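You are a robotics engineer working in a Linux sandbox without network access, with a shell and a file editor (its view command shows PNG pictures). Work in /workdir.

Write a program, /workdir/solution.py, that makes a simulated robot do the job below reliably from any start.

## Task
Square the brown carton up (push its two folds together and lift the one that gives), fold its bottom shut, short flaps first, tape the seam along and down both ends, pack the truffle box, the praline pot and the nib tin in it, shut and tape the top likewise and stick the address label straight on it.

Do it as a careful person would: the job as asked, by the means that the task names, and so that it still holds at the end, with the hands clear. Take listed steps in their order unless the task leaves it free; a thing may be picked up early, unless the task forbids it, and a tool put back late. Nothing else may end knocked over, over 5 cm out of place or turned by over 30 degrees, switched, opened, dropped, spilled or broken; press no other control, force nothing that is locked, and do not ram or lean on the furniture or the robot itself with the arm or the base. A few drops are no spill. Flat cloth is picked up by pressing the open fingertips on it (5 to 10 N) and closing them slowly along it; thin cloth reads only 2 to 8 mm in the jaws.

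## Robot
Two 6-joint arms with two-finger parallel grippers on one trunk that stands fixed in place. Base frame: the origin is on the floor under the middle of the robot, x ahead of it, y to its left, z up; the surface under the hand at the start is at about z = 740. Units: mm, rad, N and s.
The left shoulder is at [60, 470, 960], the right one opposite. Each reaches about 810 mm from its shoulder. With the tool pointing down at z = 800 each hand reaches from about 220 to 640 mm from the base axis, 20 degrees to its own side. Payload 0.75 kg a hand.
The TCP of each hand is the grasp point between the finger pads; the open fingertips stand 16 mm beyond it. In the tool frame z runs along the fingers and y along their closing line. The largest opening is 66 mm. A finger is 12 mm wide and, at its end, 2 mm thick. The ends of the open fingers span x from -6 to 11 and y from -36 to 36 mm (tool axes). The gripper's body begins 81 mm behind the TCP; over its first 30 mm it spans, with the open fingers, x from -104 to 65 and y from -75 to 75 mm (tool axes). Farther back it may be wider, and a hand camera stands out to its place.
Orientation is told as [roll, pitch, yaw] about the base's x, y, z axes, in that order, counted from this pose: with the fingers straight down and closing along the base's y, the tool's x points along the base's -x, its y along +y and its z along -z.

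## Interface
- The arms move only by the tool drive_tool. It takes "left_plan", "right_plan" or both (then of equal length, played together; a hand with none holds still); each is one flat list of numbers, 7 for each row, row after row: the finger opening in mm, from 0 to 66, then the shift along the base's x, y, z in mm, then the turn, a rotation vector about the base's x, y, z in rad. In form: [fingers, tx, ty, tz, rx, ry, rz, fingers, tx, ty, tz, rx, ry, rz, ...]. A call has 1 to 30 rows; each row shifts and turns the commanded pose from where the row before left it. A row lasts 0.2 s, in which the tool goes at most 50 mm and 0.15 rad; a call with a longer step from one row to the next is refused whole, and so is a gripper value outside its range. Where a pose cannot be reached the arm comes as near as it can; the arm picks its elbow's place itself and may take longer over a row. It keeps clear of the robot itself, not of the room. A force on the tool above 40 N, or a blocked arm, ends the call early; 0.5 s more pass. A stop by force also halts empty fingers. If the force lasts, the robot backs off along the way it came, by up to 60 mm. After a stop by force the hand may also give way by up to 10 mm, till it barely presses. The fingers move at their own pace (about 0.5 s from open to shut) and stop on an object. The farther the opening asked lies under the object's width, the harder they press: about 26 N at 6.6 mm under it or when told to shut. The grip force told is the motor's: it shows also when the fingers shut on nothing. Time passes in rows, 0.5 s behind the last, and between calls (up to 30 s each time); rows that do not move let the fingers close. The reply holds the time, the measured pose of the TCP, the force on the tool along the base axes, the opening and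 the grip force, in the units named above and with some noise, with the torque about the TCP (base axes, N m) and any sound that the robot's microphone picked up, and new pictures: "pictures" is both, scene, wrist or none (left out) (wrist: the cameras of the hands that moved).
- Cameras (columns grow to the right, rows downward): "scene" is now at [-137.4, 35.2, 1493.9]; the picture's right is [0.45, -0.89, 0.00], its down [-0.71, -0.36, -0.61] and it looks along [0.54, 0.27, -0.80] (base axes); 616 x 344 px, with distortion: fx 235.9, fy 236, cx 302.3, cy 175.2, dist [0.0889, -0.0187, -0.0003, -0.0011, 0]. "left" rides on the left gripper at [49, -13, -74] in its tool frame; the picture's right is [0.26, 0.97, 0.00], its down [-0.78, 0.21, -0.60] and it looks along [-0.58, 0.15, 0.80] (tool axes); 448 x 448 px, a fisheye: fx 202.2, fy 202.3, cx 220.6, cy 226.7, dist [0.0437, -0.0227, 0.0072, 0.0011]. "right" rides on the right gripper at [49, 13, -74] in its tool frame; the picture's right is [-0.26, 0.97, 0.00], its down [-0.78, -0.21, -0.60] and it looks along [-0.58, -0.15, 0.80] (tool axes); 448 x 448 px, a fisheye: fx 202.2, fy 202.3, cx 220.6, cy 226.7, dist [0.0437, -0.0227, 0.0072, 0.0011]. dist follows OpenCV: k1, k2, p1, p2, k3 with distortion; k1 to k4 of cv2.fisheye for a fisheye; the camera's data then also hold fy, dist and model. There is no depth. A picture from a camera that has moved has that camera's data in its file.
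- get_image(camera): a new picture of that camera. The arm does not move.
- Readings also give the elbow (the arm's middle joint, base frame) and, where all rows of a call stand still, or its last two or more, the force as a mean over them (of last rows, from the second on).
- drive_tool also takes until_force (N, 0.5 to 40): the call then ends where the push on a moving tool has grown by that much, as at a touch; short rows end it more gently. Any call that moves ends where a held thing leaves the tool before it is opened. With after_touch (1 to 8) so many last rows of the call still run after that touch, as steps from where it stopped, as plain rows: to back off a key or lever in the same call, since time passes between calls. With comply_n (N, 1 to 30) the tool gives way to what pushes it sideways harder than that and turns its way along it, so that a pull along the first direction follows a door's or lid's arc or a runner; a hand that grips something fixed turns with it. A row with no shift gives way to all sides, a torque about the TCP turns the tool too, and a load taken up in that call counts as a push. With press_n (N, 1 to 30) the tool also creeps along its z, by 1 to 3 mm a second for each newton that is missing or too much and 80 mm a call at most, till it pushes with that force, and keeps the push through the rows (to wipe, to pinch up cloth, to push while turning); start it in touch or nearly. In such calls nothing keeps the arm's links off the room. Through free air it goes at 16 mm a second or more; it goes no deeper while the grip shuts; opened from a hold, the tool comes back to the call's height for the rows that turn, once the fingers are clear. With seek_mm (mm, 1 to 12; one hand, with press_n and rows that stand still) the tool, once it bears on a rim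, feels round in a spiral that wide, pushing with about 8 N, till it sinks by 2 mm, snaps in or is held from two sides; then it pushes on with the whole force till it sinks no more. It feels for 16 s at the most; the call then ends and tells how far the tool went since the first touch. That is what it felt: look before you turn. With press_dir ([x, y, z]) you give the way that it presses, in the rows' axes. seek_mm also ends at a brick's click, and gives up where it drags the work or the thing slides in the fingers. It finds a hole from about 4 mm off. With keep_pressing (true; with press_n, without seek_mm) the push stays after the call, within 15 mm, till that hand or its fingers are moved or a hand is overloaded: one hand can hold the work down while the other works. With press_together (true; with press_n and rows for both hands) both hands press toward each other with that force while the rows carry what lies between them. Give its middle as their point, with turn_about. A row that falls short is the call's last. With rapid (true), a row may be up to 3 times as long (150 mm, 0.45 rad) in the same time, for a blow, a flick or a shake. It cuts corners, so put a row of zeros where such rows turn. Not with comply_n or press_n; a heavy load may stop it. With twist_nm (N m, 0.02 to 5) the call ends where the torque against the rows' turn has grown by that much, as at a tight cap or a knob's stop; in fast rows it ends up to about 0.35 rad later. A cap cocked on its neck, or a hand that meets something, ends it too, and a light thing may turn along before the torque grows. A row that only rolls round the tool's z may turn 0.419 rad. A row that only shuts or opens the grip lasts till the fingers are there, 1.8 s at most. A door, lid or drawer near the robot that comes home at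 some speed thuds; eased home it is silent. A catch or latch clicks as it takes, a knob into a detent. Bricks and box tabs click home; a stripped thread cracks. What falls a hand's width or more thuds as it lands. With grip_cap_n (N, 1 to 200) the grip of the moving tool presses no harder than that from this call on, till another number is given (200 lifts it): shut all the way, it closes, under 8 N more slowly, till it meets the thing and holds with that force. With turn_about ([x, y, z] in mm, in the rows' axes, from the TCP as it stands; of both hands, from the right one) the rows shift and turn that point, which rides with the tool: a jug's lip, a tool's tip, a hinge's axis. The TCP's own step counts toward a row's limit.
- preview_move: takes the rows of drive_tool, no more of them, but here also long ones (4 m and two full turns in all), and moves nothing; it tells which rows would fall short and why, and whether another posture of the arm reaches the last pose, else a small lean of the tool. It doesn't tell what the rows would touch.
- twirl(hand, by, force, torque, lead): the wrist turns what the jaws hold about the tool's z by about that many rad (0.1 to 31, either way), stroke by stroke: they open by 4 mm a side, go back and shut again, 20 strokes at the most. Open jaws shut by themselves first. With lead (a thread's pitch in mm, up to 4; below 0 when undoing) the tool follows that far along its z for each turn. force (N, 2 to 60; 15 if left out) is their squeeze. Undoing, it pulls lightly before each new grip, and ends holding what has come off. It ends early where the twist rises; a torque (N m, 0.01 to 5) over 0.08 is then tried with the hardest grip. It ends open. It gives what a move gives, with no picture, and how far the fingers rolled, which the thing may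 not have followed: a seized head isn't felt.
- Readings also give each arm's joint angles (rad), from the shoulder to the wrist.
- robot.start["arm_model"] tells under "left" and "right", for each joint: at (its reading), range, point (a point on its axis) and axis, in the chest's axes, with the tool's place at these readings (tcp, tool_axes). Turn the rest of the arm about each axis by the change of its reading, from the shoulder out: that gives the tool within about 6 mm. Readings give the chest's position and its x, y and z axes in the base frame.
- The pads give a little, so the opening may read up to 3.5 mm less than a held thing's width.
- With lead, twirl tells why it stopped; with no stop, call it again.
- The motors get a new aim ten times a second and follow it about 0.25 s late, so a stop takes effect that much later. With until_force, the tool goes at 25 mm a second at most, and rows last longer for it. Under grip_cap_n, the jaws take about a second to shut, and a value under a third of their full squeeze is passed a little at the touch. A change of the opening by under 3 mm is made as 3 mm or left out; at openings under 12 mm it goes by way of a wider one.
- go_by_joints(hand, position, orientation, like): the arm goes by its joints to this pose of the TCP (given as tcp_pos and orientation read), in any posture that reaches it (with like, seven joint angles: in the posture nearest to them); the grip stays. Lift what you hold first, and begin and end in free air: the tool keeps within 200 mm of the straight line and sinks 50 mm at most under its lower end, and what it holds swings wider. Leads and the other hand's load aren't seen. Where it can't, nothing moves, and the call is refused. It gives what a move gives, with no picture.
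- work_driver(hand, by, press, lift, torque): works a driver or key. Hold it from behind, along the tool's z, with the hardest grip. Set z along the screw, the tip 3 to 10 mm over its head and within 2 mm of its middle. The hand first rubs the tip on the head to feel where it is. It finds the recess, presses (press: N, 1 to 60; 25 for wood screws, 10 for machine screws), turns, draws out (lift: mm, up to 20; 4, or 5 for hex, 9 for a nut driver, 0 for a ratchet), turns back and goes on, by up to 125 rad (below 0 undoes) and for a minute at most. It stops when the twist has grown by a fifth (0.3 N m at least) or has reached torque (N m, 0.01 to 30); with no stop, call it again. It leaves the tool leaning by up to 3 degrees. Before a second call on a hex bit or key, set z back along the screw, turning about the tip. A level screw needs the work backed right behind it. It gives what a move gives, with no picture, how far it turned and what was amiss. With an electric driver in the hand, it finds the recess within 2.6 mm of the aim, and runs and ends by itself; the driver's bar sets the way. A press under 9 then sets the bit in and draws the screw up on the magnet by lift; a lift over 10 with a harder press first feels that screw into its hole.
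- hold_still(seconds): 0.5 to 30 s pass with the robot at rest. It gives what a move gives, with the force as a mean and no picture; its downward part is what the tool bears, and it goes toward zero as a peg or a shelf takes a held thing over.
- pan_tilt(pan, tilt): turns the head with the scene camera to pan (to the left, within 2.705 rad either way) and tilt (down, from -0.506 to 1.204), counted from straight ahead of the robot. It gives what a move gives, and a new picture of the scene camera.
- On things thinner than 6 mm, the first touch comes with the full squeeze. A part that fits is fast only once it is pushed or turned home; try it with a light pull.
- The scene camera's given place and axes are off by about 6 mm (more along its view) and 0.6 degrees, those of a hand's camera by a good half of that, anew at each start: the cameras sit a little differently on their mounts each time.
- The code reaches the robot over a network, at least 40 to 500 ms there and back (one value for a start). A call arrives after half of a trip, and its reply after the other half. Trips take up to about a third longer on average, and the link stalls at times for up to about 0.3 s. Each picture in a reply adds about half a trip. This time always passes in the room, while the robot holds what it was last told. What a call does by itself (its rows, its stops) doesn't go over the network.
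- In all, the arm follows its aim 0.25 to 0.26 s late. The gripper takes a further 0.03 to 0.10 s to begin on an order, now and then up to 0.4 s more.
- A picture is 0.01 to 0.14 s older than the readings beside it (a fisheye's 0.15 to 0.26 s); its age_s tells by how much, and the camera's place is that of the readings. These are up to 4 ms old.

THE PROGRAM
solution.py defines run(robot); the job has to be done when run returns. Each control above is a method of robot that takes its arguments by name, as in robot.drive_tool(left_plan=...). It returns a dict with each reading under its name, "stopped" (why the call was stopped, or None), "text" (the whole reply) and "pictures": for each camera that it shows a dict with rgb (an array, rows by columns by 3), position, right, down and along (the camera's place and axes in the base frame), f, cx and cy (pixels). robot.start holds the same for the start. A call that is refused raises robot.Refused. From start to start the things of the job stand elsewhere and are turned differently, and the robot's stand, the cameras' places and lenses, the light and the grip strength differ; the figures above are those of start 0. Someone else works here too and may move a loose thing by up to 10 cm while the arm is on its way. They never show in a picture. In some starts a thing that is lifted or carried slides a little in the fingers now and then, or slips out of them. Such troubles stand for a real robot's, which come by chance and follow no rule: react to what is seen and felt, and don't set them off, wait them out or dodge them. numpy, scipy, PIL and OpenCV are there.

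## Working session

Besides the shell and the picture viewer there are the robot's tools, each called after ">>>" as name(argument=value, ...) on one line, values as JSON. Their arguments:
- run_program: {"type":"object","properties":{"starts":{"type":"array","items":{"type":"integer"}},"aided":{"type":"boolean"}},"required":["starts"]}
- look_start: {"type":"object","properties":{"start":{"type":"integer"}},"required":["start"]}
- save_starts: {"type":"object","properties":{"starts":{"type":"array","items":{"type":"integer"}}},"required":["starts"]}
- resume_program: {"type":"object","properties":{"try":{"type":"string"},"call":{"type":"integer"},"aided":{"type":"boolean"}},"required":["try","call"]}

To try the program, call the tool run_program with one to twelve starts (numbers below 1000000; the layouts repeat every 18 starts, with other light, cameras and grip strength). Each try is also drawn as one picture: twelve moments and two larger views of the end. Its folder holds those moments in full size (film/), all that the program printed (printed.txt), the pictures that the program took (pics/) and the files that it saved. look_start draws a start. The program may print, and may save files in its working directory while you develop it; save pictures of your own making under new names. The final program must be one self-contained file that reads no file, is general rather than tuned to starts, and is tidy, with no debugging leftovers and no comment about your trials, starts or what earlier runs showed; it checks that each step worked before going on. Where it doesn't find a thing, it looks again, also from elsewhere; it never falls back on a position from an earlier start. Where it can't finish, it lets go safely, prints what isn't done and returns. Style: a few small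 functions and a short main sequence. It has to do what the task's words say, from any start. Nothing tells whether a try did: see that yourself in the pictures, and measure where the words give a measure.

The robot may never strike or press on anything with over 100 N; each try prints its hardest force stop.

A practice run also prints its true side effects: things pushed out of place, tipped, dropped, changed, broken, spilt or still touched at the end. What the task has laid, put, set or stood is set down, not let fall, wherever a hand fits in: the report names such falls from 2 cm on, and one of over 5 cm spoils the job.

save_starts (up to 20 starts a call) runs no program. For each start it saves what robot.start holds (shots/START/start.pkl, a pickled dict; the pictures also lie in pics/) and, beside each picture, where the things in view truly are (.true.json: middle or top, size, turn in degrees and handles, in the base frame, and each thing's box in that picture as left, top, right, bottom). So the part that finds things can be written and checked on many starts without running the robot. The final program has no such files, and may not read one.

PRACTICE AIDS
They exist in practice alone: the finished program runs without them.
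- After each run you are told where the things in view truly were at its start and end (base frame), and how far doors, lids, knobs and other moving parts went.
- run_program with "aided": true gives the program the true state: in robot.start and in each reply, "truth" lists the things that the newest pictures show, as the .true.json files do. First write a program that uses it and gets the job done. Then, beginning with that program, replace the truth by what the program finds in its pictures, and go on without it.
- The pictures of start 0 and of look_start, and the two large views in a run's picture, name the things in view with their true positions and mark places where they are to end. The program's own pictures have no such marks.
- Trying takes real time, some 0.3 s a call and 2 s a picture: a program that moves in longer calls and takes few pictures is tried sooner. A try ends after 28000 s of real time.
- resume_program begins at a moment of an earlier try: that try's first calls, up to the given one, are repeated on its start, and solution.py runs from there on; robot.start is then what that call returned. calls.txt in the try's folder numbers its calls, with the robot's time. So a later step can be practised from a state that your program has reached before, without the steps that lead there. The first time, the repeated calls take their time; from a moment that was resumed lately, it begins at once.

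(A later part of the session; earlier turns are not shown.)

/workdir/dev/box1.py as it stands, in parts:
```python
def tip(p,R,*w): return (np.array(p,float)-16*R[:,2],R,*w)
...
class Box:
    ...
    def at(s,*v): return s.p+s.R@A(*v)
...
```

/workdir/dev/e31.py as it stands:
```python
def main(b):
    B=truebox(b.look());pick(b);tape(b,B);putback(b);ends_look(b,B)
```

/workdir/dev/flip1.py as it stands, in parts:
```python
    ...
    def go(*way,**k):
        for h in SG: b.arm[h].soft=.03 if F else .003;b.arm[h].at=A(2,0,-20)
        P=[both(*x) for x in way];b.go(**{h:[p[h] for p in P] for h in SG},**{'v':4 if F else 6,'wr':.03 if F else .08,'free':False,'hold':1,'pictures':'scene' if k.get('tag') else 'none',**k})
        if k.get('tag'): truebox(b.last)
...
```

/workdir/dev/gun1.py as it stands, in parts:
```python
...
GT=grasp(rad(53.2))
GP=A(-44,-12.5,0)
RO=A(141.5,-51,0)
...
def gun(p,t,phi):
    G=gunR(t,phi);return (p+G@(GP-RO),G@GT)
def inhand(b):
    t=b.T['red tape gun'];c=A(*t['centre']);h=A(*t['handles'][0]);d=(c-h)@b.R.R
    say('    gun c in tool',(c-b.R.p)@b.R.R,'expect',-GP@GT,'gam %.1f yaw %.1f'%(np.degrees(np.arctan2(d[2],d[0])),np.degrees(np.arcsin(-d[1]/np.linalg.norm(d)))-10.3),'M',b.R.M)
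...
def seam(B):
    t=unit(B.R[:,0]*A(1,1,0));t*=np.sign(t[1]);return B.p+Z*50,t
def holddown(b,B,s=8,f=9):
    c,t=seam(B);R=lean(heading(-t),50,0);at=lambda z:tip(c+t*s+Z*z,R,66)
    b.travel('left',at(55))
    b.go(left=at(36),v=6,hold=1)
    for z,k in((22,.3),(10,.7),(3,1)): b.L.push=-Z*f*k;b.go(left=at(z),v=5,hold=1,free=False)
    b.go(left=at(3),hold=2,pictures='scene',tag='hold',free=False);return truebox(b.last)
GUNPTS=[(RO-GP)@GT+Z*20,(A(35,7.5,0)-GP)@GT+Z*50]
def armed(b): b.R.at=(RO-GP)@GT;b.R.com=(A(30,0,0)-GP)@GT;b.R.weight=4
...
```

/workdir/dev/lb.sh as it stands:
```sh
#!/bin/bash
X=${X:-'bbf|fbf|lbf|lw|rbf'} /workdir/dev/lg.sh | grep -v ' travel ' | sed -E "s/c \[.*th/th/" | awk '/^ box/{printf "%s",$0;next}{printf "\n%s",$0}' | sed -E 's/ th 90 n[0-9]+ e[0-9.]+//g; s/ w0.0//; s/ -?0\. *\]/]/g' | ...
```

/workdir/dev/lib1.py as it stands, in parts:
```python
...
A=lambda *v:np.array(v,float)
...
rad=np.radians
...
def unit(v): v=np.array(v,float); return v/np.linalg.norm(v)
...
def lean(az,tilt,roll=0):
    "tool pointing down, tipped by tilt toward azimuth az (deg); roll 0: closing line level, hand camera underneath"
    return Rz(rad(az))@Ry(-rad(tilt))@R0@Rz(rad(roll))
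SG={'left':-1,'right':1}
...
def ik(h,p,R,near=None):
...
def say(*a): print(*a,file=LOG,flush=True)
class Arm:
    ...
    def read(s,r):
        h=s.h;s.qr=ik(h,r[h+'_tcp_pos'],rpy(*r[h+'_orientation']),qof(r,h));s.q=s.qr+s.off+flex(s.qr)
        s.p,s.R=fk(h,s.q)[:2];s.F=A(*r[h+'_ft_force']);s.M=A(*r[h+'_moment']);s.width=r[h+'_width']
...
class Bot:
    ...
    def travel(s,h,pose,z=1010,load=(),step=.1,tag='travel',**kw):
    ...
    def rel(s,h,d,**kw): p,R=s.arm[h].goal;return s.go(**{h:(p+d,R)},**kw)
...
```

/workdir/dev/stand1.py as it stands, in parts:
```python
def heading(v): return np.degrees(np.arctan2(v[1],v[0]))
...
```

```bash
cd /workdir && cat dev/lib1.py && cat dev/mk.sh && cat dev/lt.sh
```

```text
import numpy as np, cv2, json, pickle
from scipy.spatial.transform import Rotation as Rot
np.set_printoptions(precision=2,suppress=True,linewidth=200)
R0=np.diag([-1.,1,-1])
A=lambda *v:np.array(v,float)
X,Y,Z=np.eye(3)
rad=np.radians
def rv(v): return Rot.from_rotvec(v).as_matrix()
def lg(R): return Rot.from_matrix(R).as_rotvec()
def Rx(a): c,s=np.cos(a),np.sin(a); return np.array([[1,0,0],[0,c,-s],[0,s,c]])
def Ry(a): c,s=np.cos(a),np.sin(a); return np.array([[c,0,s],[0,1,0],[-s,0,c]])
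def Rz(a): c,s=np.cos(a),np.sin(a); return np.array([[c,-s,0],[s,c,0],[0,0,1]])
def rpy(r,p,y): return Rz(y)@Ry(p)@Rx(r)@R0
def to_rpy(R): return Rot.from_matrix(R@R0).as_euler('xyz')
def unit(v): v=np.array(v,float); return v/np.linalg.norm(v)
def frame(z,y=None,x=None):
    z=unit(z)
    if y is None: y=np.cross(z,x)
    y=np.array(y,float);y=unit(y-z*(y@z))
    return np.c_[np.cross(y,z),y,z]
def lean(az,tilt,roll=0):
    "tool pointing down, tipped by tilt toward azimuth az (deg); roll 0: closing line level, hand camera underneath"
    return Rz(rad(az))@Ry(-rad(tilt))@R0@Rz(rad(roll))
SG={'left':-1,'right':1}
UP,BEND,FORE,HAND=305.9,0.1961,300.,200.
LO=A(-3.054,-1.815,0.25,-3.054,-1.832,-3.054);HI=A(3.054,1.2217,3.106,3.054,2.199,3.054)
def sh(h): return A(60,-470*SG[h],960)
def fk(h,q):
    s=SG[h];B=Rz(s*q[0])
    e=sh(h)+(B@Ry(q[1]+BEND))[:,2]*UP; F=B@Ry(q[1]+q[2]); w=e+F[:,2]*FORE
    R=F@Rz(s*q[3])@Ry(q[4])@Rz(s*q[5])
    return w+R[:,2]*HAND,R,e,w
def wrap(a): return (a+np.pi)%(2*np.pi)-np.pi
def ik(h,p,R,near=None):
    s=SG[h];w=np.array(p,float)-R[:,2]*HAND-sh(h);d=np.linalg.norm(w)
    az=np.arctan2(w[1],w[0]);el=np.arccos(w[2]/d);d=min(d,UP+FORE-.01)
    q2=el-np.arccos((UP**2+d*d-FORE**2)/(2*UP*d))-BEND
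    q3=np.pi-np.arccos((UP**2+FORE**2-d*d)/(2*UP*FORE))+BEND
    M=(Rz(az)@Ry(q2+q3)).T@R
    a,b,c=np.arctan2(M[1,2],M[0,2]),np.arccos(np.clip(M[2,2],-1,1)),np.arctan2(M[2,1],-M[2,0])
    Q=[A(s*az,q2,q3,s*a,b,s*c),A(s*az,q2,q3,wrap(s*a+np.pi),-b,wrap(s*c+np.pi))]
    if near is None: return Q[0]
    return min((near+wrap(q-near) for q in Q),key=lambda q:abs(q-near).sum())
def jac(h,q):
    s=SG[h];B=Rz(s*q[0]);F=B@Ry(q[1]+q[2]);p,R,e,w=fk(h,q)
    ax=[A(0,0,s),B[:,1],B[:,1],s*F[:,2],(F@Rz(s*q[3]))[:,1],s*R[:,2]];o=[sh(h),sh(h),e,e,w,w]
    return np.array([np.r_[np.cross(a,p-b)/1000,a] for a,b in zip(ax,o)]).T
def margin(q): return float(np.min(np.minimum(q-LO,HI-q)))
def follow(h,q,poses):
    Q=[q];p0,Ra=fk(h,q)[:2]
    for t in poses:
        dp,dr=t[0]-p0,lg(t[1]@Ra.T);n=1+int(max(np.linalg.norm(dp)/25,np.linalg.norm(dr)/.12))
        for i in range(1,n+1): Q.append(ik(h,p0+dp*i/n,rv(dr*i/n)@Ra,Q[-1]))
        p0,Ra=t[:2]
    return np.array(Q)
def branch(h,poses,now):
    q=ik(h,*poses[0][:2]);alt=A(*q[:3],wrap(q[3]+np.pi),-q[4],wrap(q[5]+np.pi))
    return max((q,alt),key=lambda q:min(.15,np.minimum(follow(h,q,poses)-LO,HI-follow(h,q,poses))[:,3:].min())-.005*abs(q-now).sum())
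def qof(r,h): return np.delete(np.array(r[h+'_joint angles'],float),2)
def levers(q):
    a,b=np.sin(q[1]+BEND),np.sin(q[1]+q[2]);cb=np.cos(q[1]+q[2])
    t=np.sin(q[4])*np.cos(q[3])*cb+np.cos(q[4])*b
    return a,b,t,-np.sin(q[4])*np.sin(q[3])*b,np.cos(q[4])*np.cos(q[3])*b+np.sin(q[4])*cb
def flex(q):
    a,b,t,r,w=levers(q); return A(0,-7.3*a-3.6*b-2.6*t,-8*b+3.4*t,-3*r,-3*w,0)/1000
def sag(q):
    a,b,t,r,w=levers(q); return A(0,a+17.5*b+1.2*t,10.2*b+10*t,9*r,0,0)/1000
K=A(43,265,227,12,37,10)
FRIC=A(1.5,13,5,3,3,3)/1000
CAL0={'right':A(0.0201,0.0204,-0.009,-0.0836,0.0182,-0.0175),'left':A(0.0064,0.0199,-0.0009,0.0169,-0.044,0.0422)}
LOG=open('log.txt','w') if __name__!='lib1' else None
def say(*a): print(*a,file=LOG,flush=True)
class Arm:
    def __init__(s,h,r,off):
        s.h=h;s.soft=.003;s.off=off;s.push=np.zeros(3);s.at=np.zeros(3);s.weight=0;s.com=np.zeros(3);s.dir=np.zeros(6);s.w=float(r[h+'_width']) if r[h+'_finger_force']<8 else 0.;s.read(r);s.sync()
    def read(s,r):
        h=s.h;s.qr=ik(h,r[h+'_tcp_pos'],rpy(*r[h+'_orientation']),qof(r,h));s.q=s.qr+s.off+flex(s.qr)
        s.p,s.R=fk(h,s.q)[:2];s.F=A(*r[h+'_ft_force']);s.M=A(*r[h+'_moment']);s.width=r[h+'_width']
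    def sync(s,measured=False):
        s.aim=s.q.copy();s.cmd=fk(s.h,s.qr if measured else s.qr-sag(s.qr)+FRIC*s.dir)[:2]
    @property
    def goal(s): return fk(s.h,s.aim)[:2]
    def row(s,q):
        s.dir=np.clip(s.dir+(q-s.aim)/s.soft,-1,1);s.aim=q
        R=fk(s.h,q)[1];g=Z*s.weight;W=np.r_[s.push+g,(np.cross(R@s.at,s.push)+np.cross(R@s.com,g))/1000]
        p,R=fk(s.h,q-s.off-flex(q)-sag(q)+FRIC*s.dir+jac(s.h,q).T@W/K)[:2]
        d=np.r_[p-s.cmd[0],lg(R@s.cmd[1].T)];d/=max(1,np.linalg.norm(d[:3])/49.5,np.linalg.norm(d[3:])/.149)
        s.cmd=(s.cmd[0]+d[:3],rv(d[3:])@s.cmd[1]);return [s.w,*d]
def truth_line(r):
    T={t['name'].replace('brown carton','bc'):t for t in r.get('truth') or []};o=[]
    for n,t in sorted(T.items()):
        if 'now' in t and abs(t['now'])>2.5 and 'back wall' not in n and 'right wall' not in n: o.append('%s=%.0f'%(''.join(w[0] for w in n.split()[1:]),t['now']))
    for n in WATCH:
        if n in T: t=T[n];o.append('%s %s y%.0f t%s'%(n,np.array(t.get('centre',t.get('top'))).astype(int),t['yaw'],t.get('tilt','')))
    return ' '.join(o)
WATCH=['bc','bc inside']
HULL=[(0,36,16),(0,-36,16),(62,25,-62),(62,-25,-62),(-104,22,-95),(-104,-22,-95),(25,75,-72),(25,-75,-72),(-25,75,-72),(-25,-75,-72)]
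class Bot:
    def __init__(s,robot,cal=CAL0):
        s.r=robot;s.last=dict(robot.start);s.log=[s.last];s.T={}
        s.arm={h:Arm(h,robot.start,cal[h]) for h in SG};s.L,s.R=s.arm['left'],s.arm['right'];s.n0=0
        for t in robot.start.get('truth') or []: s.T[t['name']]=t
    def keep(s,r):
        r=dict(r);s.last=r;s.log.append(r)
        for h,a in s.arm.items():
            if h+'_tcp_pos' in r: a.read(r);r['q_'+h]=a.q;r['qr_'+h]=a.qr;r['qc_'+h]=ik(h,*a.cmd,a.qr);r['dir_'+h]=a.dir.copy()
        for t in r.get('truth') or []: s.T[t['name']]=t
        for l in r['text'].split('\n'):
            if not l.startswith(('left_','right_','time_s','chest','head pan','stops so','left joints','right joints','pictures')) and l: say('   >>',l[:230])
        return r
    def save(s): pickle.dump(s.log,open('log.pkl','wb'))
    def look(s,cam='scene',tag=''):
        s.keep(s.r.get_image(camera=cam));s.last['tag']=tag;say(len(s.log)-1,'look',cam,tag,truth_line(s.last));return s.last
    def go(s,v=30,wr=0.11,hold=0,tag='',joints=False,free=True,then=None,gain=.8,**kw):
        "targets: (p,R[,width]) or a list of them"
        tg={h:kw.pop(h) for h in SG if h in kw};tg={h:t if isinstance(t,list) else [t] for h,t in tg.items()}
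        rows={h:[] for h in tg};bad={}
        for k in range(len(next(iter(tg.values())))):
            seg={};n=1
            for h,t in tg.items():
                a=s.arm[h];p0,Ra=a.goal;dp=np.array(t[k][0],float)-p0;dr=lg(t[k][1]@Ra.T)
                if len(t[k])>2: a.w=t[k][2]
                seg[h]=(p0,Ra,dp,dr,a.aim.copy(),branch(h,t[k:]+(then or {}).get(h,[]),a.aim) if joints else 0);n=max(n,int(np.ceil(max(np.linalg.norm(dp)/v,np.linalg.norm(dr)/wr)-1e-6)))
                if joints: n=max(n,int(np.ceil(np.linalg.norm(seg[h][5]-a.aim)/wr)))
            for h,(p0,Ra,dp,dr,qa,qb) in seg.items():
                a=s.arm[h]
                for i in range(1,n+1):
                    q=qa+(qb-qa)*i/n if joints else ik(h,p0+dp*i/n,rv(dr*i/n)@Ra,a.aim)
                    if margin(q-a.off)<0 or q[2]>2.8: bad[h]=q
                    if len(tg[h][k])>3: a.push=a.push+(tg[h][k][3]-a.push)/(n-i+1)
                    rows[h].append(a.row(q))
        if bad: raise RuntimeError('limits %s %s'%(tag,bad))
        for h in tg: rows[h]+=[[s.arm[h].w]+[0]*6]*hold
        N=len(rows[h])
        for i in range(0,N,30):
            k=dict(kw)
            if i+30<N: k.pop('pictures',None)
            r=s.keep(s.r.drive_tool(**{h+'_plan':[float(x) for r in rows[h][i:i+30] for x in r] for h in tg},**k));r['tag']=tag
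            cut=r['stopped'] or 'out of reach' in r['text']
            if cut: break
        if cut and 'left the tool' not in r['text'] and 'until_force' not in kw: s.go=None
        o=''
        for h in tg:
            a=s.arm[h];p,R=a.goal
            o+=' %s %s e%s %.1fd F%s w%.1f'%(h[0].upper(),np.round(a.p).astype(int),np.round(a.p-p,1),np.degrees(np.linalg.norm(lg(a.R@R.T))),np.round(a.F).astype(int),a.width)
            if cut: a.sync(True)
            elif free is True or free==h: a.cmd=(a.cmd[0]+gain*(a.p-p),rv(.75*gain*lg(a.R@R.T))@a.cmd[1])
        say(len(s.log)-1,tag,'t%.0f'%r['time_s'],o,'|',truth_line(r) if kw.get('pictures') else '');return r
    def jump(s,h,*poses,**kw):
        "to the first pose by the joints, in the posture that suits the others"
        a=s.arm[h];q=branch(h,poses,a.aim)
        if q[4]*a.aim[4]<0 or min(abs(q[4]),abs(a.aim[4]))<.2:
            qc=q-a.off-flex(q)-sag(q);p,R=fk(h,qc)[:2]
            s.keep(s.r.go_by_joints(hand=h,position=[*map(float,p)],orientation=[*map(float,to_rpy(R))],like=[*map(float,np.insert(qc,2,0))]))
            a.aim=q;a.cmd=(p,R);a.dir*=0
            return s.go(**{h:poses[0]},**{"hold":1,**kw})
        return s.go(**{h:poses[0]},joints=True,then={h:list(poses)},**kw)
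    def travel(s,h,pose,z=1010,load=(),step=.1,tag='travel',**kw):
        a=s.arm[h];q0=a.aim;q1=ik(h,*pose[:2]);pts=np.array([*HULL,*load]);way=[q0]
        if len(pose)>2: a.w=pose[2]
        def lifted(q):
            q=q.copy()
            while (lambda p,R:p[2]+(pts@R[2]).min())(*fk(h,q)[:2])<z and q[1]>-1: q[1]-=.01
            return q
        n=2+int(abs(q1-q0).max()/.15);way=np.array([q0]+[lifted(q0+(q1-q0)*k) for k in np.linspace(0,1,n)]+[q1])
        d=np.r_[0,np.cumsum([max(np.linalg.norm(v-u)/step,np.linalg.norm(fk(h,v)[0]-fk(h,u)[0])/30) for u,v in zip(way,way[1:])])]
        Q=np.array([np.interp(np.linspace(0,d[-1],2+int(d[-1]))[1:],d,c) for c in way.T]).T
        if margin(q1-a.off)<0: raise RuntimeError('limits %s %s %s'%(tag,h,q1))
        rows=[a.row(q) for q in Q]
        while len(rows)>0:
            r=s.keep(s.r.drive_tool(**{h+'_plan':[float(x) for r in rows[:30] for x in r]}));rows=rows[30:]
            if r['stopped'] or 'out of reach' in r['text']: raise RuntimeError('stopped')
        return s.go(**{h:pose},hold=1,tag=tag,**kw)
    def wait(s,t): s.keep(s.r.hold_still(seconds=t))
    def grip(s,h,w,n=4,**kw): return s.go(**{h:(*s.arm[h].goal,w)},hold=n-1,**kw)
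    def rel(s,h,d,**kw): p,R=s.arm[h].goal;return s.go(**{h:(p+d,R)},**kw)
def run(robot):
    b=Bot(robot)
    try: main(b)
    except Exception:
        import traceback;say(traceback.format_exc())
    b.save()
#!/bin/bash
cat /workdir/dev/lib1.py - > /workdir/solution.py
#!/bin/bash
X='bbf|fbf|lbf|lw|rbf|ltf|rtf|btf|ftf' /workdir/dev/lb.sh | awk '/^ phi/{printf "%s",$0;next}{printf "\n%s",$0}' | sed -E 's/ t[0-9]+ R \[[^]]*\] e\[[^]]*\]//; s/ w2[0-9.]+ \|//' | cut -c1-200
```

```bash
cd /workdir && cat dev/box1.py dev/stand1.py dev/fold1.py dev/gun1.py dev/flip1.py; cat dev/box1.py dev/stand1.py dev/fold1.py dev/gun1.py dev/tape2.py dev/flip1.py dev/e31.py | dev/mk.sh; python3 dev/dry.py 055 -1 | tail -5
```

```text
def tip(p,R,*w): return (np.array(p,float)-16*R[:,2],R,*w)
SIDES=('left','right','front','back')
class Box:
    "origin in the middle; axes: toward left wall, toward back wall, toward the top"
    def __init__(s,p,R,th): s.p,s.R,s.th=np.array(p,float),R,th
    def wall(s,n):
        "middle, outward normal, direction along the crease, half width (own axes)"
        d=A(-np.cos(s.th),np.sin(s.th),0);m=A(d[1],-d[0],0)
        return {'left':(110*X+2*m,m,d,75),'right':(-110*X-2*m,-m,-d,75),'front':(-75*d-2*Y,-Y,X,110),'back':(75*d+2*Y,Y,-X,110)}[n]
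    def hinge(s,n,end):
        "pivot, open direction, inward direction, axis (base frame); end -1 bottom, +1 top"
        c,m,e,_=s.wall(n);return s.p+s.R@(c+Z*end*(44 if n in('left','right') else 48)),s.R[:,2]*end,-s.R@m,s.R@e
    def at(s,*v): return s.p+s.R@A(*v)
def truebox(r):
    T={t['name'][13:]:t for t in r['truth'] if t['name'].startswith('brown carton')}
    th=[T[n+' wall']['now'] if n!='back' else 180-T['back wall']['now'] for n in('left','right','back') if n+' wall' in T]
    B=Box(A(0,0,0),np.eye(3),rad(np.mean(th)) if th else np.pi/2);P=[];Q=[]
    for n in SIDES:
        for e,w in((-1,' bottom flap'),(1,' top flap')):
            if n+w in T: P.append(B.hinge(n,e)[0]);Q.append(T[n+w]['pivot'])
        w=n+' wall' if n!='front' else ''
        if w in T: P.append(B.wall(n)[0]);Q.append(T[w]['centre'])
    P,Q=np.array(P),np.array(Q);R,e=Rot.align_vectors(Q-Q.mean(0),P-P.mean(0));B.R=R.as_matrix();B.p=Q.mean(0)-B.R@P.mean(0)
    say('    box',B.p.round(),'a',B.R[:,0],'c',B.R[:,2],'th %.0f n%d e%.1f'%(np.degrees(B.th),len(P),e));return B
def onflap(H,r,a,off=6,s=0):
    P,d,n,e=H;a=rad(a);return P+(d*np.cos(a)+n*np.sin(a))*r+(d*np.sin(a)-n*np.cos(a))*off+e*s
WATCH[:]=[];DRY=False
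def heading(v): return np.degrees(np.arctan2(v[1],v[0]))
def level(az): return A(np.cos(rad(az)),np.sin(rad(az)),0)
def stand(b,B,roof='back',end=-1,to=(411,-152),psi=128,sy=-1):
    P,d,n,e=B.hinge(roof,end);d=unit(d*A(1,1,0));e=np.cross(Z,-d)
    D=frame(-d,y=sy*Z);pitch=lambda a:rv(e*rad(a))@D
    f=level(psi-90);D2=frame(-Z,y=sy*f);g=P+d*5;to=A(*to,740+(76+96 if end<0 else 98)+5)+f*77
    way=[(P+d*100+Z*110,pitch(30),60),(P+d*104+Z*24,pitch(14)),(P+d*50+Z*14,pitch(5)),(g,D),(g+Z*80,pitch(15)),(g+Z*130-d*30,pitch(50)),(to+Z*40,D2),(to,D2)]
    b.jump('right',*way,tag='over')
    b.go(right=way[1],v=20,hold=2)
    b.go(right=way[2:4],v=10,hold=2,pictures='both',tag='in')
    b.grip('right',0,free=False,tag='pinch')
    b.go(right=way[4:7],v=15,wr=.08,hold=2,pictures='scene',free=False,tag='up');truebox(b.last)
    b.go(right=(to+Z*15,D2),v=10,hold=2)
    b.go(right=(to,D2),v=4,hold=2,pictures='scene',free=False,tag='down');truebox(b.last)
    b.grip('right',40,free=False)
    b.rel('right',Z*60,v=15,pictures='scene',tag='off');return truebox(b.last)
PARK={'left':(A(330,220,1060),lean(-60,20)),'right':(A(400,-430,1060),lean(10,20))}
def ends(B):
    return ('left','right') if B.R[1,0]>0 else ('right','left')
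def sides(B):
    "far, near"
    return ('back','front') if B.R[0,1]>0 else ('front','back')
def shorts(b,B,end):
    H=dict(zip(SG,(B.hinge(n,end) for n in ends(B))))
    def f(h,r,a,off,t): return tip(onflap(H[h],r,a,off),lean(heading(H[h][2]),t,0),60)
    both=lambda *k:{h:f(h,*k) for h in SG}
    for h in ('right','left'): b.travel(h,f(h,65,0,25,55))
    b.go(**both(58,0,15,55),v=15,hold=2)
    for a,r,t in ((10,58,55),(30,58,55),(50,55,55),(70,50,52),(95,45,50),(100,45,50)):
        b.go(**both(r,a,7,t),v=6,hold=1,tag='s%d'%a,pictures='scene')
    b.wait(2);b.look()
    b.go(**{h:[f(h,50,a,10,55) for a in(70,50,30)] for h in SG},v=10)
    b.travel('left',PARK['left'],pictures='scene');return truebox(b.last)
def crease(b,B,n,end,w=26,t=4):
    P,d,m,e=B.hinge(n,end);R=frame(-Z,y=m*np.sign(m[1]))
    at=lambda w,z,gap:tip(P+m*(w/2-2-gap)+Z*z,R,w)
    b.travel('right',at(58,60,10))
    b.go(right=at(58,0,10),v=6,hold=1)
    b.go(right=at(58,-27,10),v=5,hold=2,tag='down')
    b.go(right=at(50,-27,2),v=5,hold=2)
    for k in range(2): b.go(right=at(w,-27,0),v=4,hold=3,pictures='scene' if k else 'none',free=False,tag='w%d'%w)
    b.wait(t)
    b.go(right=at(54,-27,6),v=5,hold=2,free=False)
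    b.go(right=at(54,60,6),v=12,hold=1,pictures='scene',tag='off');return truebox(b.last)
def longs(b,B,end,s=35):
    H=dict(zip(SG,(B.hinge(n,end) for n in sides(B))));t=B.R[:,0]*np.sign(B.R[1,0])
    def f(h,r,a,off): return tip(onflap(H[h],r,a,off)+t*s,lean(heading(H[h][2])+{'left':50,'right':40}[h],50,0),0)
    both=lambda *k:{h:f(h,*k) for h in SG}
    for h in ('right','left'): b.travel(h,f(h,75,0,25))
    b.go(**both(62,0,20),v=15,hold=2)
    b.go(**both(62,0,8),v=6,hold=1)
    for a in range(8,90,8):
        for h in SG: b.arm[h].push=-onflap((0*Z,*H[h][1:]),0,a,4*min(1,a/22))
        b.go(**both(62-a/11,a,6),v=5,hold=1,tag='l%d'%a,pictures='scene',gain=.4);truebox(b.last)
    b.wait(6);truebox(b.look())
    for h in SG: b.arm[h].push=0*Z
    b.go(**{h:[f(h,58,a,10) for a in(70,50,35)] for h in SG},v=10,free=False)
    for h in SG: b.travel(h,PARK[h],pictures='scene')
    return truebox(b.last)
grasp=lambda g:np.c_[A(np.cos(g),0,np.sin(g)),-Y,A(np.sin(g),0,-np.cos(g))]
GT=grasp(rad(53.2))
GP=A(-44,-12.5,0)
RO=A(141.5,-51,0)
def gunR(t,phi):
    w=np.cross(Z,t);return np.c_[-Z,np.cross(w,-Z),w]@Rz(-rad(phi))
def gun(p,t,phi):
    G=gunR(t,phi);return (p+G@(GP-RO),G@GT)
def inhand(b):
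    t=b.T['red tape gun'];c=A(*t['centre']);h=A(*t['handles'][0]);d=(c-h)@b.R.R
    say('    gun c in tool',(c-b.R.p)@b.R.R,'expect',-GP@GT,'gam %.1f yaw %.1f'%(np.degrees(np.arctan2(d[2],d[0])),np.degrees(np.arcsin(-d[1]/np.linalg.norm(d)))-10.3),'M',b.R.M)
def pick(b):
    t=b.T.get('red tape gun',{'yaw':10,'centre':(504,-466,769)});G=Rz(rad(t['yaw']));g=A(*t['centre'])+G@A(-42,-17,-4);D=G@grasp(rad(44))
    b.travel('right',(g+Z*70,D,50),z=900)
    b.go(right=(g+Z*20,D),v=15,hold=2)
    b.go(right=(g,D),v=5,hold=2)
    b.grip('right',0,tag='grip',free=False)
    b.rel('right',Z*60,v=8,hold=3,tag='lift',free=False)
    b.rel('right',Z*260,v=20,hold=3,pictures='both',tag='lift');inhand(b)
def seam(B):
    t=unit(B.R[:,0]*A(1,1,0));t*=np.sign(t[1]);return B.p+Z*50,t
def holddown(b,B,s=8,f=9):
    c,t=seam(B);R=lean(heading(-t),50,0);at=lambda z:tip(c+t*s+Z*z,R,66)
    b.travel('left',at(55))
    b.go(left=at(36),v=6,hold=1)
    for z,k in((22,.3),(10,.7),(3,1)): b.L.push=-Z*f*k;b.go(left=at(z),v=5,hold=1,free=False)
    b.go(left=at(3),hold=2,pictures='scene',tag='hold',free=False);return truebox(b.last)
GUNPTS=[(RO-GP)@GT+Z*20,(A(35,7.5,0)-GP)@GT+Z*50]
def armed(b): b.R.at=(RO-GP)@GT;b.R.com=(A(30,0,0)-GP)@GT;b.R.weight=4
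def roller(b,c,t):
    g=b.T['red tape gun'];w=np.cross(Z,t);C=A(*g['centre']);d=unit(C-A(*g['handles'][0]));a=np.arctan2(d@t,-d[2])+rad(10.3)
    r=A((C-c)@t,C[2]-c[2])+141.5*A(np.sin(a),-np.cos(a))+51*A(np.cos(a),np.sin(a))
    say('    phi %.0f s,z %s lat %.1f M %.2f'%(np.degrees(a),r.round(1),(C-c)@w+141*d@w,b.R.M@w))
def flip(b,B,to=(390,-168),psi=124,mid=122,f=9,sg=-1,w=50,dz=74):
    c,t=seam(B);p0=c-Z*dz;a0=heading(t);p1=A(390,-150,895);p2=A(*to,740+dz)
    def both(p,az,tilt,turn,gap=0):
        t=level(az);R=rv(t*rad(turn)*sg)@lean(az,tilt if turn<90 else 180-tilt,180);L=lean(az+184,79,15)
        return {'right':(p-t*(114+gap+6*np.cos(rad(tilt)))-R@A(2,0,16),R,w,t*F),'left':(p+t*(114+gap)-rv(t*rad(turn)*sg)@Z*13-L@A(2,0,16),L,0,-t*F)}
    def go(*way,**k):
        for h in SG: b.arm[h].soft=.03 if F else .003;b.arm[h].at=A(2,0,-20)
        P=[both(*x) for x in way];b.go(**{h:[p[h] for p in P] for h in SG},**{'v':4 if F else 6,'wr':.03 if F else .08,'free':False,'hold':1,'pictures':'scene' if k.get('tag') else 'none',**k})
        if k.get('tag'): truebox(b.last)
    F=0
    for h in SG: b.travel(h,both(p0+Z*25,a0,82,0,35)[h],z=950)
    go((p0,a0,83,0,20),free=True,hold=2);go((p0,a0,83,0,6),free=True,v=5);go((p0,a0,83,0),v=3)
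    for F in(f/2,f): go((p0,a0,83,0),hold=2)
    go((p0+Z*15,a0,83,0),tag='lift')
    go((p1,mid,90,0),tag='yaw')
    go(*[(p1,mid,90,k) for k in range(20,181,20)],wr=.12,tag='turn')
    assert DRY or truebox(b.last).R[2,2]>.5
    go((p2+Z*25,psi,83,180),tag='back');assert DRY or truebox(b.last).p[2]>795
    go((p2,psi,83,180),tag='down',v=3)
    for F in(f/2,0): go((p2,psi,83,180),hold=2)
    go((p2+Z*10,psi,80,180,20));go((p2+Z*150,psi,65,180,45),v=20,free=True,tag='off')
    return truebox(b.last)
def putback(b):
    G=Rz(rad(10));g=A(504,-466,769)+G@A(-42,-19,-2);D=G@GT
    b.travel('right',(g+Z*120,D),z=900,load=GUNPTS,step=.07)
    b.go(right=(g+Z*30,D),v=15,hold=2,pictures='both');inhand(b)
    b.go(right=(g+Z*8,D),v=5,hold=2)
    b.go(right=(g-Z*2,D),v=3,hold=2,free=False,tag='down')
    b.R.weight=0;b.grip('right',50,free=False)
    b.rel('right',Z*80,v=10,hold=1,pictures='both',tag='off');say(b.T['red tape gun'])
ok
```

>>> resume_program(try="055_start0", call=360, aided=true)

```text
start 0: the program ran to its end; ended at 893 s after 29 calls; force stops 0; side effects: order box back top is still touched; order box front top is still touched; order gun is still touched; picture: runs/059_start0/film.png
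truly, at the start (base frame, mm): truffle box middle [578.0, 88.0, 757.0], turned 3.0 degrees; brown carton inside top [438.0, -55.0, 818.0], turned -90.0 degrees; praline pot middle [405.0, 134.0, 773.0], turned 6.0 degrees; nib tin middle [380.0, 346.0, 776.0], turned 5.0 degrees; address label middle [615.0, 200.0, 815.0], turned -90.0 degrees; brown carton left bottom flap middle [398.0, -20.0, 748.0], turned to 0.0 degrees (shut 90.0, open 0.0); brown carton front bottom flap middle [394.0, -55.0, 742.0], turned to 0.0 degrees (shut 90.0, open 0.0); brown carton back bottom flap middle [394.0, -205.0, 751.0], turned to 0.0 degrees (shut 90.0, open 0.0); brown carton left wall middle [480.0, -20.0, 748.0], turned to 2.0 degrees (shut 90.0, open 0.0); brown carton back wall middle [480.0, -205.0, 751.0], turned to 178.0 degrees (shut 90.0, open 0.0); brown carton left top flap middle [562.0, -20.0, 748.0], turned to 0.0 degrees (shut 90.0, open 0.0); brown carton front top flap middle [566.0, -55.0, 742.0], turned to 0.0 degrees (shut 90.0, open 0.0)
truly, at the end (base frame, mm): brown carton middle [450.0, -109.0, 790.0], turned -54.0 degrees; address label middle [615.0, 200.0, 815.0], turned -90.0 degrees; brown carton back top flap middle [357.0, -177.0, 838.0], turned to 90.3 degrees (shut 90.0, open 0.0); brown carton front top flap middle [419.0, -132.0, 838.0], turned to 90.3 degrees (shut 90.0, open 0.0); brown carton left top flap middle [345.0, -95.0, 834.0], turned to 90.0 degrees (shut 90.0, open 0.0); red tape gun middle [526.0, -352.0, 900.0], turned 130.0 degrees; brown carton right top flap middle [431.0, -215.0, 834.0], turned to 90.0 degrees (shut 90.0, open 0.0); brown carton back wall middle [326.0, -200.0, 790.0], turned to 90.5 degrees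 (shut 90.0, open 0.0); brown carton left wall middle [323.0, -64.0, 790.0], turned to 89.5 degrees (shut 90.0, open 0.0); brown carton right wall middle [453.0, -245.0, 790.0], turned to 89.5 degrees (shut 90.0, open 0.0); leaflet middle [889.0, -160.0, 873.0], turned -90.0 degrees; label feeder middle [641.0, 200.0, 777.0], turned -90.0 degrees
truly, parts that move: brown carton left bottom flap turns from 90 (shut) to 0 (open) degrees: 0 at the start, 0 to 0 on the way, 0 at the end; brown carton front bottom flap turns from 90 (shut) to 0 (open) degrees: 0 at the start, 0 to 0 on the way, 0 at the end; brown carton back bottom flap turns from 90 (shut) to 0 (open) degrees: 0 at the start, 0 to 0 on the way, 0 at the end; brown carton left wall turns from 90 (shut) to 0 (open) degrees: 2 at the start, 2 to 89.5 on the way, 89.5 at the end; brown carton back wall turns from 90 (shut) to 0 (open) degrees: 178 at the start, 90.5 to 178 on the way, 90.5 at the end; brown carton left top flap turns from 90 (shut) to 0 (open) degrees: 0 at the start, 0 to 90 on the way, 90 at the end; brown carton front top flap turns from 90 (shut) to 0 (open) degrees: 0 at the start, 0 to 90.3 on the way, 90.3 at the end; brown carton right top flap turns from 90 (shut) to 0 (open) degrees: 87.5 at the start, 87.5 to 90 on the way, 90 at the end
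```

```bash
cd /workdir && dev/lt.sh | tail -n 40
```

```text
5 0.4d F[-3 1 3] w50.4 | 
6 0.4d F[-3 0 3] w50.4 | 
7 grip 0.3d F[-2 1 4] 
8 lift 1.2d F[ 4 -1 -10] 
9 lift 0.7d F[ 2 0 -8]
 gun c in tool [ 27.53 -25.68 30.8 ] expect [ 26.36 -12.5 35.23] gam 53.2 yaw 0.6 M [-0.2 0.14 -0.02]
12 t852 L [ 378 -139 890] e[1. 0.4 3.5] 0.3d F[ 0 -2 3] w66.0 | 
13 t853 L [ 378 -138 873] e[1. 1. 0.6] 0.6d F[ 1 -2 7] w66.0 | 
14 t855 L [ 377 -137 858] e[ 0. 2.8 -2.4] 1.1d F[ 1 -2 10] w66.0 | 
15 t856 L [ 377 -137 854] e[-0.4 2.7 0.5] 1.3d F[ 0 2 15] w66.0 | 
16 hold t857 L [ 377 -137 854] e[-0.4 2.6 0.5] 1.3d F[ 0 2 16] w66.0 | box [ 389. -156. 790.] a [-0.58 0.81]
 gun c in tool [ 26.72 -13.43 36.9 ] expect [ 26.36 -12.5 35.23] gam 52.9 yaw 0.7 M [-0.26 -0.16 -0.11]
20 1.1d F[ 1 0 -2] phi 54 s,z [-149. -31.] lat -2.4 M 0.14
21 near 1.3d F[10 -3 -8] phi 54 s,z [-133. -36.] lat -0.4 M 0.13
 >> heard: rip
22 touch 1.6d F[10 -6 -8] phi 53 s,z [-126. -33.] lat -1.0 M 0.81
23 press 1.7d F[12 -6 -8] phi 53 s,z [-127. -34.] lat -1.0 M 0.78
 >> heard: rip
24 leg 2.2d F[13 -6 -9] phi 48 s,z [-126. -18.] lat -1.4 M 0.56
 >> heard: rip
25 leg 4.0d F[ 9 -3 -4] phi 48 s,z [-108. 12.] lat -0.9 M 0.03
26 edge 1.5d F[ 9 -3 -7] phi 45 s,z [-120. 14.] lat 7.0 M -0.05
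27 edge 1.3d F[10 -2 -6] phi 43 s,z [-108. 14.] lat 0.9 M -0.02
28 touch 3.6d F[ 1 -2 4] phi 45 s,z [-118. 5.] lat 14.3 M -0.85
 >> heard: rip
29 s-95 6.2d F[11 -4 -5] phi 30 s,z [-125. -38.] lat 7.0 M 0.33
Traceback (most recent call last):
 File "solution.py", line 179, in run
 try: main(b)
 ~~~~^^^
 File "solution.py", line 372, in main
 B=truebox(b.look());pick(b);tape(b,B);putback(b);ends_look(b,B)
 ~~~~^^^^^
 File "solution.py", line 324, in tape
 for s,P in((-95,38),(-65,30),(-30,20)): roll((s,12,P,0,5),n=-Z,press=3,tag='s%d'%s)
 ~~~~^^^^^^^^^^^^^^^^^^^^^^^^^^^^^^^^^^^^^^^
 File "solution.py", line 313, in roll
 e=0*Z if DRY else seenroller(b,c,t)-c-t*way[-1][0]-Z*way[-1][1];assert np.linalg.norm(e)<30
 ^^^^^^^^^^^^^^^^^^^^
AssertionError
```

```bash
cd /workdir && cat dev/tape1.py; sed -n 1,60p runs/056_start0/log.txt | cut -c1-170 | grep -v '^ *box' | head -70
```

```text
def tape(b,B):
    B=holddown(b,B);c,t=seam(B);e=c-t*114;f=c+t*114;w=np.cross(Z,t);armed(b)
    def roll(p,P,tag,**k): b.go(right=gun(p,t,P),**{'v':5,'wr':.05,'hold':1,'free':False,'pictures':'scene','tag':tag,**k});roller(b,c,t)
    def press(way,n,F,tag,**k):
        b.go(right=[gun(p,t,P) for p,P in way],**{'v':5,'wr':.05,'hold':1,'free':False,'pictures':'scene','tag':tag,'press_n':F,'press_dir':[*map(float,n)],**k});roller(b,c,t)
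    P=45
    b.travel('right',gun(e-t*50+Z*10,t,P),z=930,load=GUNPTS,step=.07,pictures='both');inhand(b)
    roll(e-t*35-Z*42,P,'',v=15,free=True,hold=2)
    roll(e-t*18-Z*42,P,'near',free=True,hold=2)
    press([(e-t*14-Z*42,P)],t,4,'touch',hold=10)
    press([(e-t*12-Z*22,P)],t,4,'z22',v=3)
    press([(e-t*12-Z*4,P)],t,4,'z4',v=3)
    roll(e-t*13+Z*15,P,'up');roll(e+t*12+Z*15,35,'over')
    press([(e+t*12+Z*13,35)],-Z,3,'top',hold=8)
    for s,P in((50,28),(85,20)): press([(e+t*s+Z*12,P)],-Z,3,'s%d'%s)
    b.L.push=0*Z;b.rel('left',Z*45+t*30,v=8,tag='Loff',free=False)
    R=lean(heading(-t)-45,50);at=lambda z:tip(c+t*60-w*58+Z*z,R,0)
    b.go(left=at(40),v=15,hold=1);b.go(left=at(8),v=6,hold=1);b.L.push=-Z*9;b.go(left=at(3),v=3,hold=2,free=False,tag='Lhold')
    for s,P in((130,0),(175,-25),(218,-48)): press([(e+t*s+Z*12,P)],-Z,3,'s%d'%s)
    P=-52
    roll(f+t*14+Z*13,P,'out');roll(f+t*14-Z*8,P,'down')
    press([(f+t*13-Z*8,P)],-t,3,'touch',hold=8)
    for z in(-30,-55): press([(f+t*12+Z*z,P)],-t,3,'z%d'%z,v=3)
    for P in(-42,-34,-26): roll(f+t*max(12,23*np.cos(rad(P))+13.5*np.sin(rad(P)))-Z*55,P,'P%d'%P)
    roll(f+t*45-Z*50,P,'off');roll(f+t*45+Z*40,P,'off',v=10)
    b.travel('right',gun(e-t*50+Z*100,t,10),z=960,load=GUNPTS,step=.07,pictures='both')
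    b.L.push=0*Z;b.rel('left',Z*45,v=8,tag='Loff',free=False)
    b.travel('left',(f+t*130+Z*50,lean(heading(-t),45)),pictures='both');truebox(b.last)
   >> taken
1 look scene  bbf=90 btf=53 ftf=51 ltf=87 lw=90 rbf=90 rtf=88
4 travel t833  R [ 464 -485  832] e[-1.3 -4.3 -2.6] 0.9d F[1 1 2] w50.4 | 
5  t835  R [ 465 -482  783] e[ 0.3 -1.2 -1.7] 0.2d F[-4 -1  3] w50.4 | 
6  t837  R [ 465 -481  765] e[-0.3 -0.3 -0.4] 0.5d F[-3 -1  3] w50.4 | 
7 grip t838  R [ 465 -481  765] e[ 0.1 -0.4 -0.4] 0.6d F[-4 -1  2] w21.6 | 
8 lift t841  R [ 462 -480  821] e[-2.8  0.5 -3.8] 1.2d F[  2  -1 -11] w21.6 | 
9 lift t845  R [ 464 -479 1086] e[-0.9  0.9  1.4] 1.0d F[ 2 -1 -8] w21.6 | btf=53 ftf=51 ltf=87 lw=90 rbf=90 rtf=88
    gun c in tool [ 27.83 -24.92  30.91] expect [ 26.36 -12.5   35.23] gam 52.9 yaw 0.0 M [-0.09  0.09 -0.03]
11 travel t851  L [ 377 -140  901] e[ 0.1 -1.  -4.4] 0.4d F[-4  8  2] w65.5 | 
12  t852  L [ 378 -140  890] e[ 0.9 -0.4  4. ] 0.2d F[ 0 -2  3] w65.5 | 
13  t854  L [ 377 -138  872] e[-0.4  1.6 -0.7] 0.2d F[-3  4  6] w65.8 | 
14  t855  L [ 377 -137  857] e[-0.5  2.9 -3. ] 0.8d F[-1  2 10] w65.8 | 
15  t856  L [ 376 -136  854] e[-0.9  3.2  0.4] 1.1d F[-1  4 17] w65.5 | 
16 hold t857  L [ 376 -136  854] e[-0.9  3.   0.4] 1.1d F[-1  4 17] w65.5 | btf=90 ftf=90 ltf=90 lw=90 rtf=90
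19 travel t871  R [ 580 -412  966] e[ 3.8  6.6 12.3] 2.7d F[-4  1 -2] w21.6 | btf=90 ftf=90 ltf=90 lw=90 rtf=90
    gun c in tool [ 26.43 -13.08  36.46] expect [ 26.36 -12.5   35.23] gam 53.1 yaw 0.8 M [-0.04 -0.05  0.09]
20  t873  R [ 569 -407  902] e[ 1.1 -0.5  0.1] 1.0d F[ 0 -1 -1] w21.6 | btf=90 ftf=90 ltf=90 lw=90 rtf=90
    phi 45 s,z [-149.8  -43.2] lat -1.6 M 0.07
21 near t875  R [ 558 -393  898] e[ 0.2 -0.6 -3.6] 0.8d F[10 -3 -8] w21.6 | btf=90 ftf=90 ltf=90 lw=90 rtf=90
    phi 45 s,z [-132.1  -47.3] lat 0.4 M 0.06
22 touch t878  R [ 550 -386  903] e[-5.3  2.8  1.3] 1.1d F[11 -6 -8] w21.6 | btf=90 ftf=90 ltf=90 lw=90 rtf=90
    phi 43 s,z [-126.   -46.8] lat -2.2 M 0.41
23 z22 t880  R [ 548 -384  925] e[-6.   3.7  3. ] 2.2d F[10 -5 -9] w21.8 | btf=90 ftf=90 ltf=90 lw=90 rtf=90
    phi 42 s,z [-125.8  -29.2] lat -0.6 M 0.62
   >> heard: rip
24 z4 t882  R [ 547 -381  944] e[-7.4  6.   4.5] 3.2d F[11 -4 -8] w21.8 | btf=90 ftf=90 ltf=90 lw=90 rtf=90
    phi 39 s,z [-127.2  -15.6] lat -3.7 M 0.70
25 up t884  R [ 540 -366  963] e[-15.3  21.9   4.1] 0.4d F[ 1  0 -8] w21.8 | btf=90 ftf=90 ltf=90 lw=90 rtf=90
    phi 43 s,z [-101.9   12.6] lat 0.1 M 0.18
26 over t886  R [ 513 -329  989] e[-15.5  22.2   3.7] 0.4d F[10 -1 -5] w21.8 | btf=90 ftf=90 ltf=90 lw=90 rtf=90
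    phi 32 s,z [-79.7  11.9] lat 0.9 M -0.07
27 top t889  R [ 512 -328  984] e[-16.4  23.5   1.6] 0.7d F[0 0 1] w21.6 | btf=90 ftf=90 ltf=90 lw=90 rtf=90
    phi 34 s,z [-73.7  12. ] lat -1.4 M -0.23
   >> heard: rip, rip
28 s50 t892  R [ 482 -284  987] e[-14.2  22.2 -10.7] 2.9d F[7 0 2] w22.4 | btf=90 ftf=90 ltf=90 lw=90 rtf=90
    phi 33 s,z [-25.2  11.6] lat -3.2 M -0.83
   >> heard: rip, rip
29 s85 t895  R [ 449 -240 1002] e[-14.7  20.6 -11. ] 3.0d F[4 0 2] w22.6 | btf=90 ftf=90 ltf=90 lw=90 rtf=90
    phi 26 s,z [11.2 10.7] lat -2.1 M -0.74
30 Loff t897  L [ 360 -115  894] e[ 0.1  0.5 -4.2] 0.1d F[  5 -10  -4] w65.5 | 
31  t900  L [405 -57 887] e[ 1.1  4.  -3.4] 0.5d F[-7  7  0] w0.0 | 
32  t902  L [404 -62 859] e[ 0.5 -0.4  0.5] 0.3d F[ 2 -2  2] w0.0 | 
33 Lhold t903  L [406 -58 854] e[2.1 3.3 1.1] 3.0d F[-3  4 18] w0.0 | 
   >> heard: rip, rip
34 s130 t908  R [ 390 -154 1032] e[-12.6  19.9  -5.3] 2.9d F[-2 -4  4] w22.9 | btf=90 ftf=90 ltf=90 lw=90 rtf=90
    phi 5 s,z [52.  11.1] lat 2.0 M -0.47
   >> heard: rip
35 s175 t914  R [ 319  -54 1028] e[-9.6 17.2 -8.1] 4.8d F[-1 -7  1] w21.6 | btf=90 ftf=90 ltf=90 lw=90 rtf=90
    phi -29 s,z [67.3 10.6] lat -0.5 M 0.16
   >> heard: rip, rip
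36 s218 t920  R [249  39 985] e[-14.1  19.1 -19.4] 4.6d F[  0 -11  -3] w21.6 | btf=90 ftf=90 ltf=90 lw=90 rtf=90
    phi -52 s,z [118.8   4.1] lat 4.9 M -0.23
37 out t922  R [230  65 976] e[-13.3  17.3 -21.9] 4.5d F[  0 -10  -4] w21.6 | btf=90 ftf=90 ltf=90 lw=90 rtf=90
    phi -56 s,z [143.    2.6] lat 7.0 M -0.41
38 down t924  R [230  66 953] e[-13.6  18.  -23.1] 4.7d F[ 0 -7 -3] w21.6 | btf=90 ftf=90 ltf=90 lw=90 rtf=90
    phi -57 s,z [140.9 -16.8] lat 5.4 M -0.19
39 touch t926  R [238  49 946] e[ -6.3   1.5 -30.6] 4.6d F[-2 16 -6] w21.8 | btf=90 ftf=90 ltf=90 lw=90 rtf=90
```

```bash
cd /workdir
cat > dev/tape3.py <<'E'
def seenroller(b,c,t):
    g=b.T['red tape gun'];w=np.cross(Z,t);C=A(*g['centre']);d=unit(C-A(*g['handles'][0]));a=np.arctan2(d@t,-d[2])+rad(10.3)
    r=A((C-c)@t,C[2]-c[2])+141.5*A(np.sin(a),-np.cos(a))+51*A(np.cos(a),np.sin(a));lat=(C-c)@w+141*d@w
    fkp=b.R.p+b.R.R@((RO-GP)@GT)-c
    say('    phi %.0f s,z %s lat %.1f M %.2f fk %s'%(np.degrees(a),r.round(0),lat,b.R.M@w,A(fkp@t,fkp[2],fkp@w).round(0)));return c+t*r[0]+Z*r[1]+w*lat
def tape(b,B):
    B=holddown(b,B)
    c,t=seam(B);w=np.cross(Z,t);armed(b);a=b.R
    def roll(*way,n=0*Z,press=0,gain=.8,tag='',**k):
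        if press: k.update(press_n=press,press_dir=[*map(float,n)])
        r=b.go(right=[gun(c+t*s+Z*z,t,P) for s,z,P in way],**{'v':5,'wr':.05,'hold':1,'free':False,'pictures':'both','tag':tag,**k})
        e=0*Z if DRY else seenroller(b,c,t)-c-t*way[-1][0]-Z*way[-1][1];assert np.linalg.norm(e)<40
        a.cmd=(a.cmd[0]+gain*(e-n*(n@e)),a.cmd[1]);return e
    b.travel('right',gun(c-t*164+Z*10,t,50),z=930,load=GUNPTS,step=.07,pictures='both');inhand(b)
    roll((-149,-32,52),v=15,hold=2)
    roll((-132,-32,52),hold=2,tag='near')
    roll((-128,-32,52),n=t,press=4,hold=12,tag='press')
    roll((-126,-12,50),n=t,press=4,v=3,tag='leg')
    e=roll((-126,14,46),v=3,hold=2,tag='edge',gain=0)
    s=max(-104,-126+e@t);a.aim=ik('right',*gun(c+t*s+Z*14,t,46),a.aim);a.cmd=(a.cmd[0]+t*min(0,e@t-(s+126)),a.cmd[1]) ;a.cmd=(a.cmd[0]+t*(s+126)*0,a.cmd[1])
    a.cmd=(a.cmd[0]+t*(e@t)-t*min(0,e@t-(s+126)),a.cmd[1])
    roll((s,13,44),n=-Z,press=3,hold=8,tag='top')
    for s,P in((-70,32),(-30,20)): roll((s,12,P),n=-Z,press=3,tag='s%d'%s)
    b.L.push=0*Z;b.rel('left',Z*45+t*30,v=8,tag='Loff',free=False)
    R=lean(heading(-t)-45,50);at=lambda z:tip(c+t*60-w*58+Z*z,R,0)
    b.go(left=at(40),v=15,hold=1);b.go(left=at(8),v=6,hold=1);b.L.push=-Z*9;b.go(left=at(3),v=3,hold=2,free=False,tag='Lhold')
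    for s,P in((10,0),(45,-22),(75,-42),(100,-50)): roll((s,12,P),n=-Z,press=3,tag='s%d'%s)
    roll((127,12,-52),v=3,hold=2,tag='edge',gain=0,)
    roll((127,0,-52),v=3,hold=2,tag='edge',gain=0)
    roll((126,0,-52),n=-t,press=4,hold=10,tag='press',gain=0)
    e=0*Z if DRY else seenroller(b,c,t)-c-t*126;z=min(0,e[2]);a.cmd=(a.cmd[0]+e-t*(t@e),a.cmd[1]);a.aim=ik('right',*gun(c+t*126+Z*z,t,-52),a.aim)
    for z in(-28,-42): roll((126,z,-52),n=-t,press=4,v=3,tag='leg')
    for P in(-42,-34,-26): roll((114+max(12,23*np.cos(rad(P))+13.5*np.sin(rad(P))),-42,P),n=t,tag='P%d'%P)
    roll((175,-42,-26),tag='off',gain=0,n=t);roll((175,40,-26),v=10,tag='off')
    b.travel('right',gun(c-t*164+Z*100,t,10),z=960,load=GUNPTS,step=.07,pictures='both')
    b.L.push=0*Z;b.rel('left',Z*45,v=8,tag='Loff',free=False)
def ends_look(b,B):
    c,t=seam(B)
    for h in SG:
        d=t*SG[h];b.travel(h,(c-d*190+Z*45,lean(heading(d)+(15 if h=='left' else 0),35),66),z=900,pictures='both',tag='end')
E
python3 - <<'E'
import re
s=open('/workdir/dev/tape3.py').read()
a=s.index("    s=max(-104,-126+e@t)");b=s.index("    roll((s,13,44)")
s=s[:a]+"    s=max(-104,-126+e@t);a.cmd=(a.cmd[0]+t*(e@t),a.cmd[1]);a.aim=ik('right',*gun(c+t*(e@t-126)+Z*14,t,46),a.aim)\n"+s[b:]
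open('/workdir/dev/tape3.py','w').write(s)
E
cat dev/box1.py dev/stand1.py dev/fold1.py dev/gun1.py dev/tape3.py dev/flip1.py dev/e31.py | dev/mk.sh; python3 dev/dry.py 055 -1 | tail -5
```

```text
ok
```

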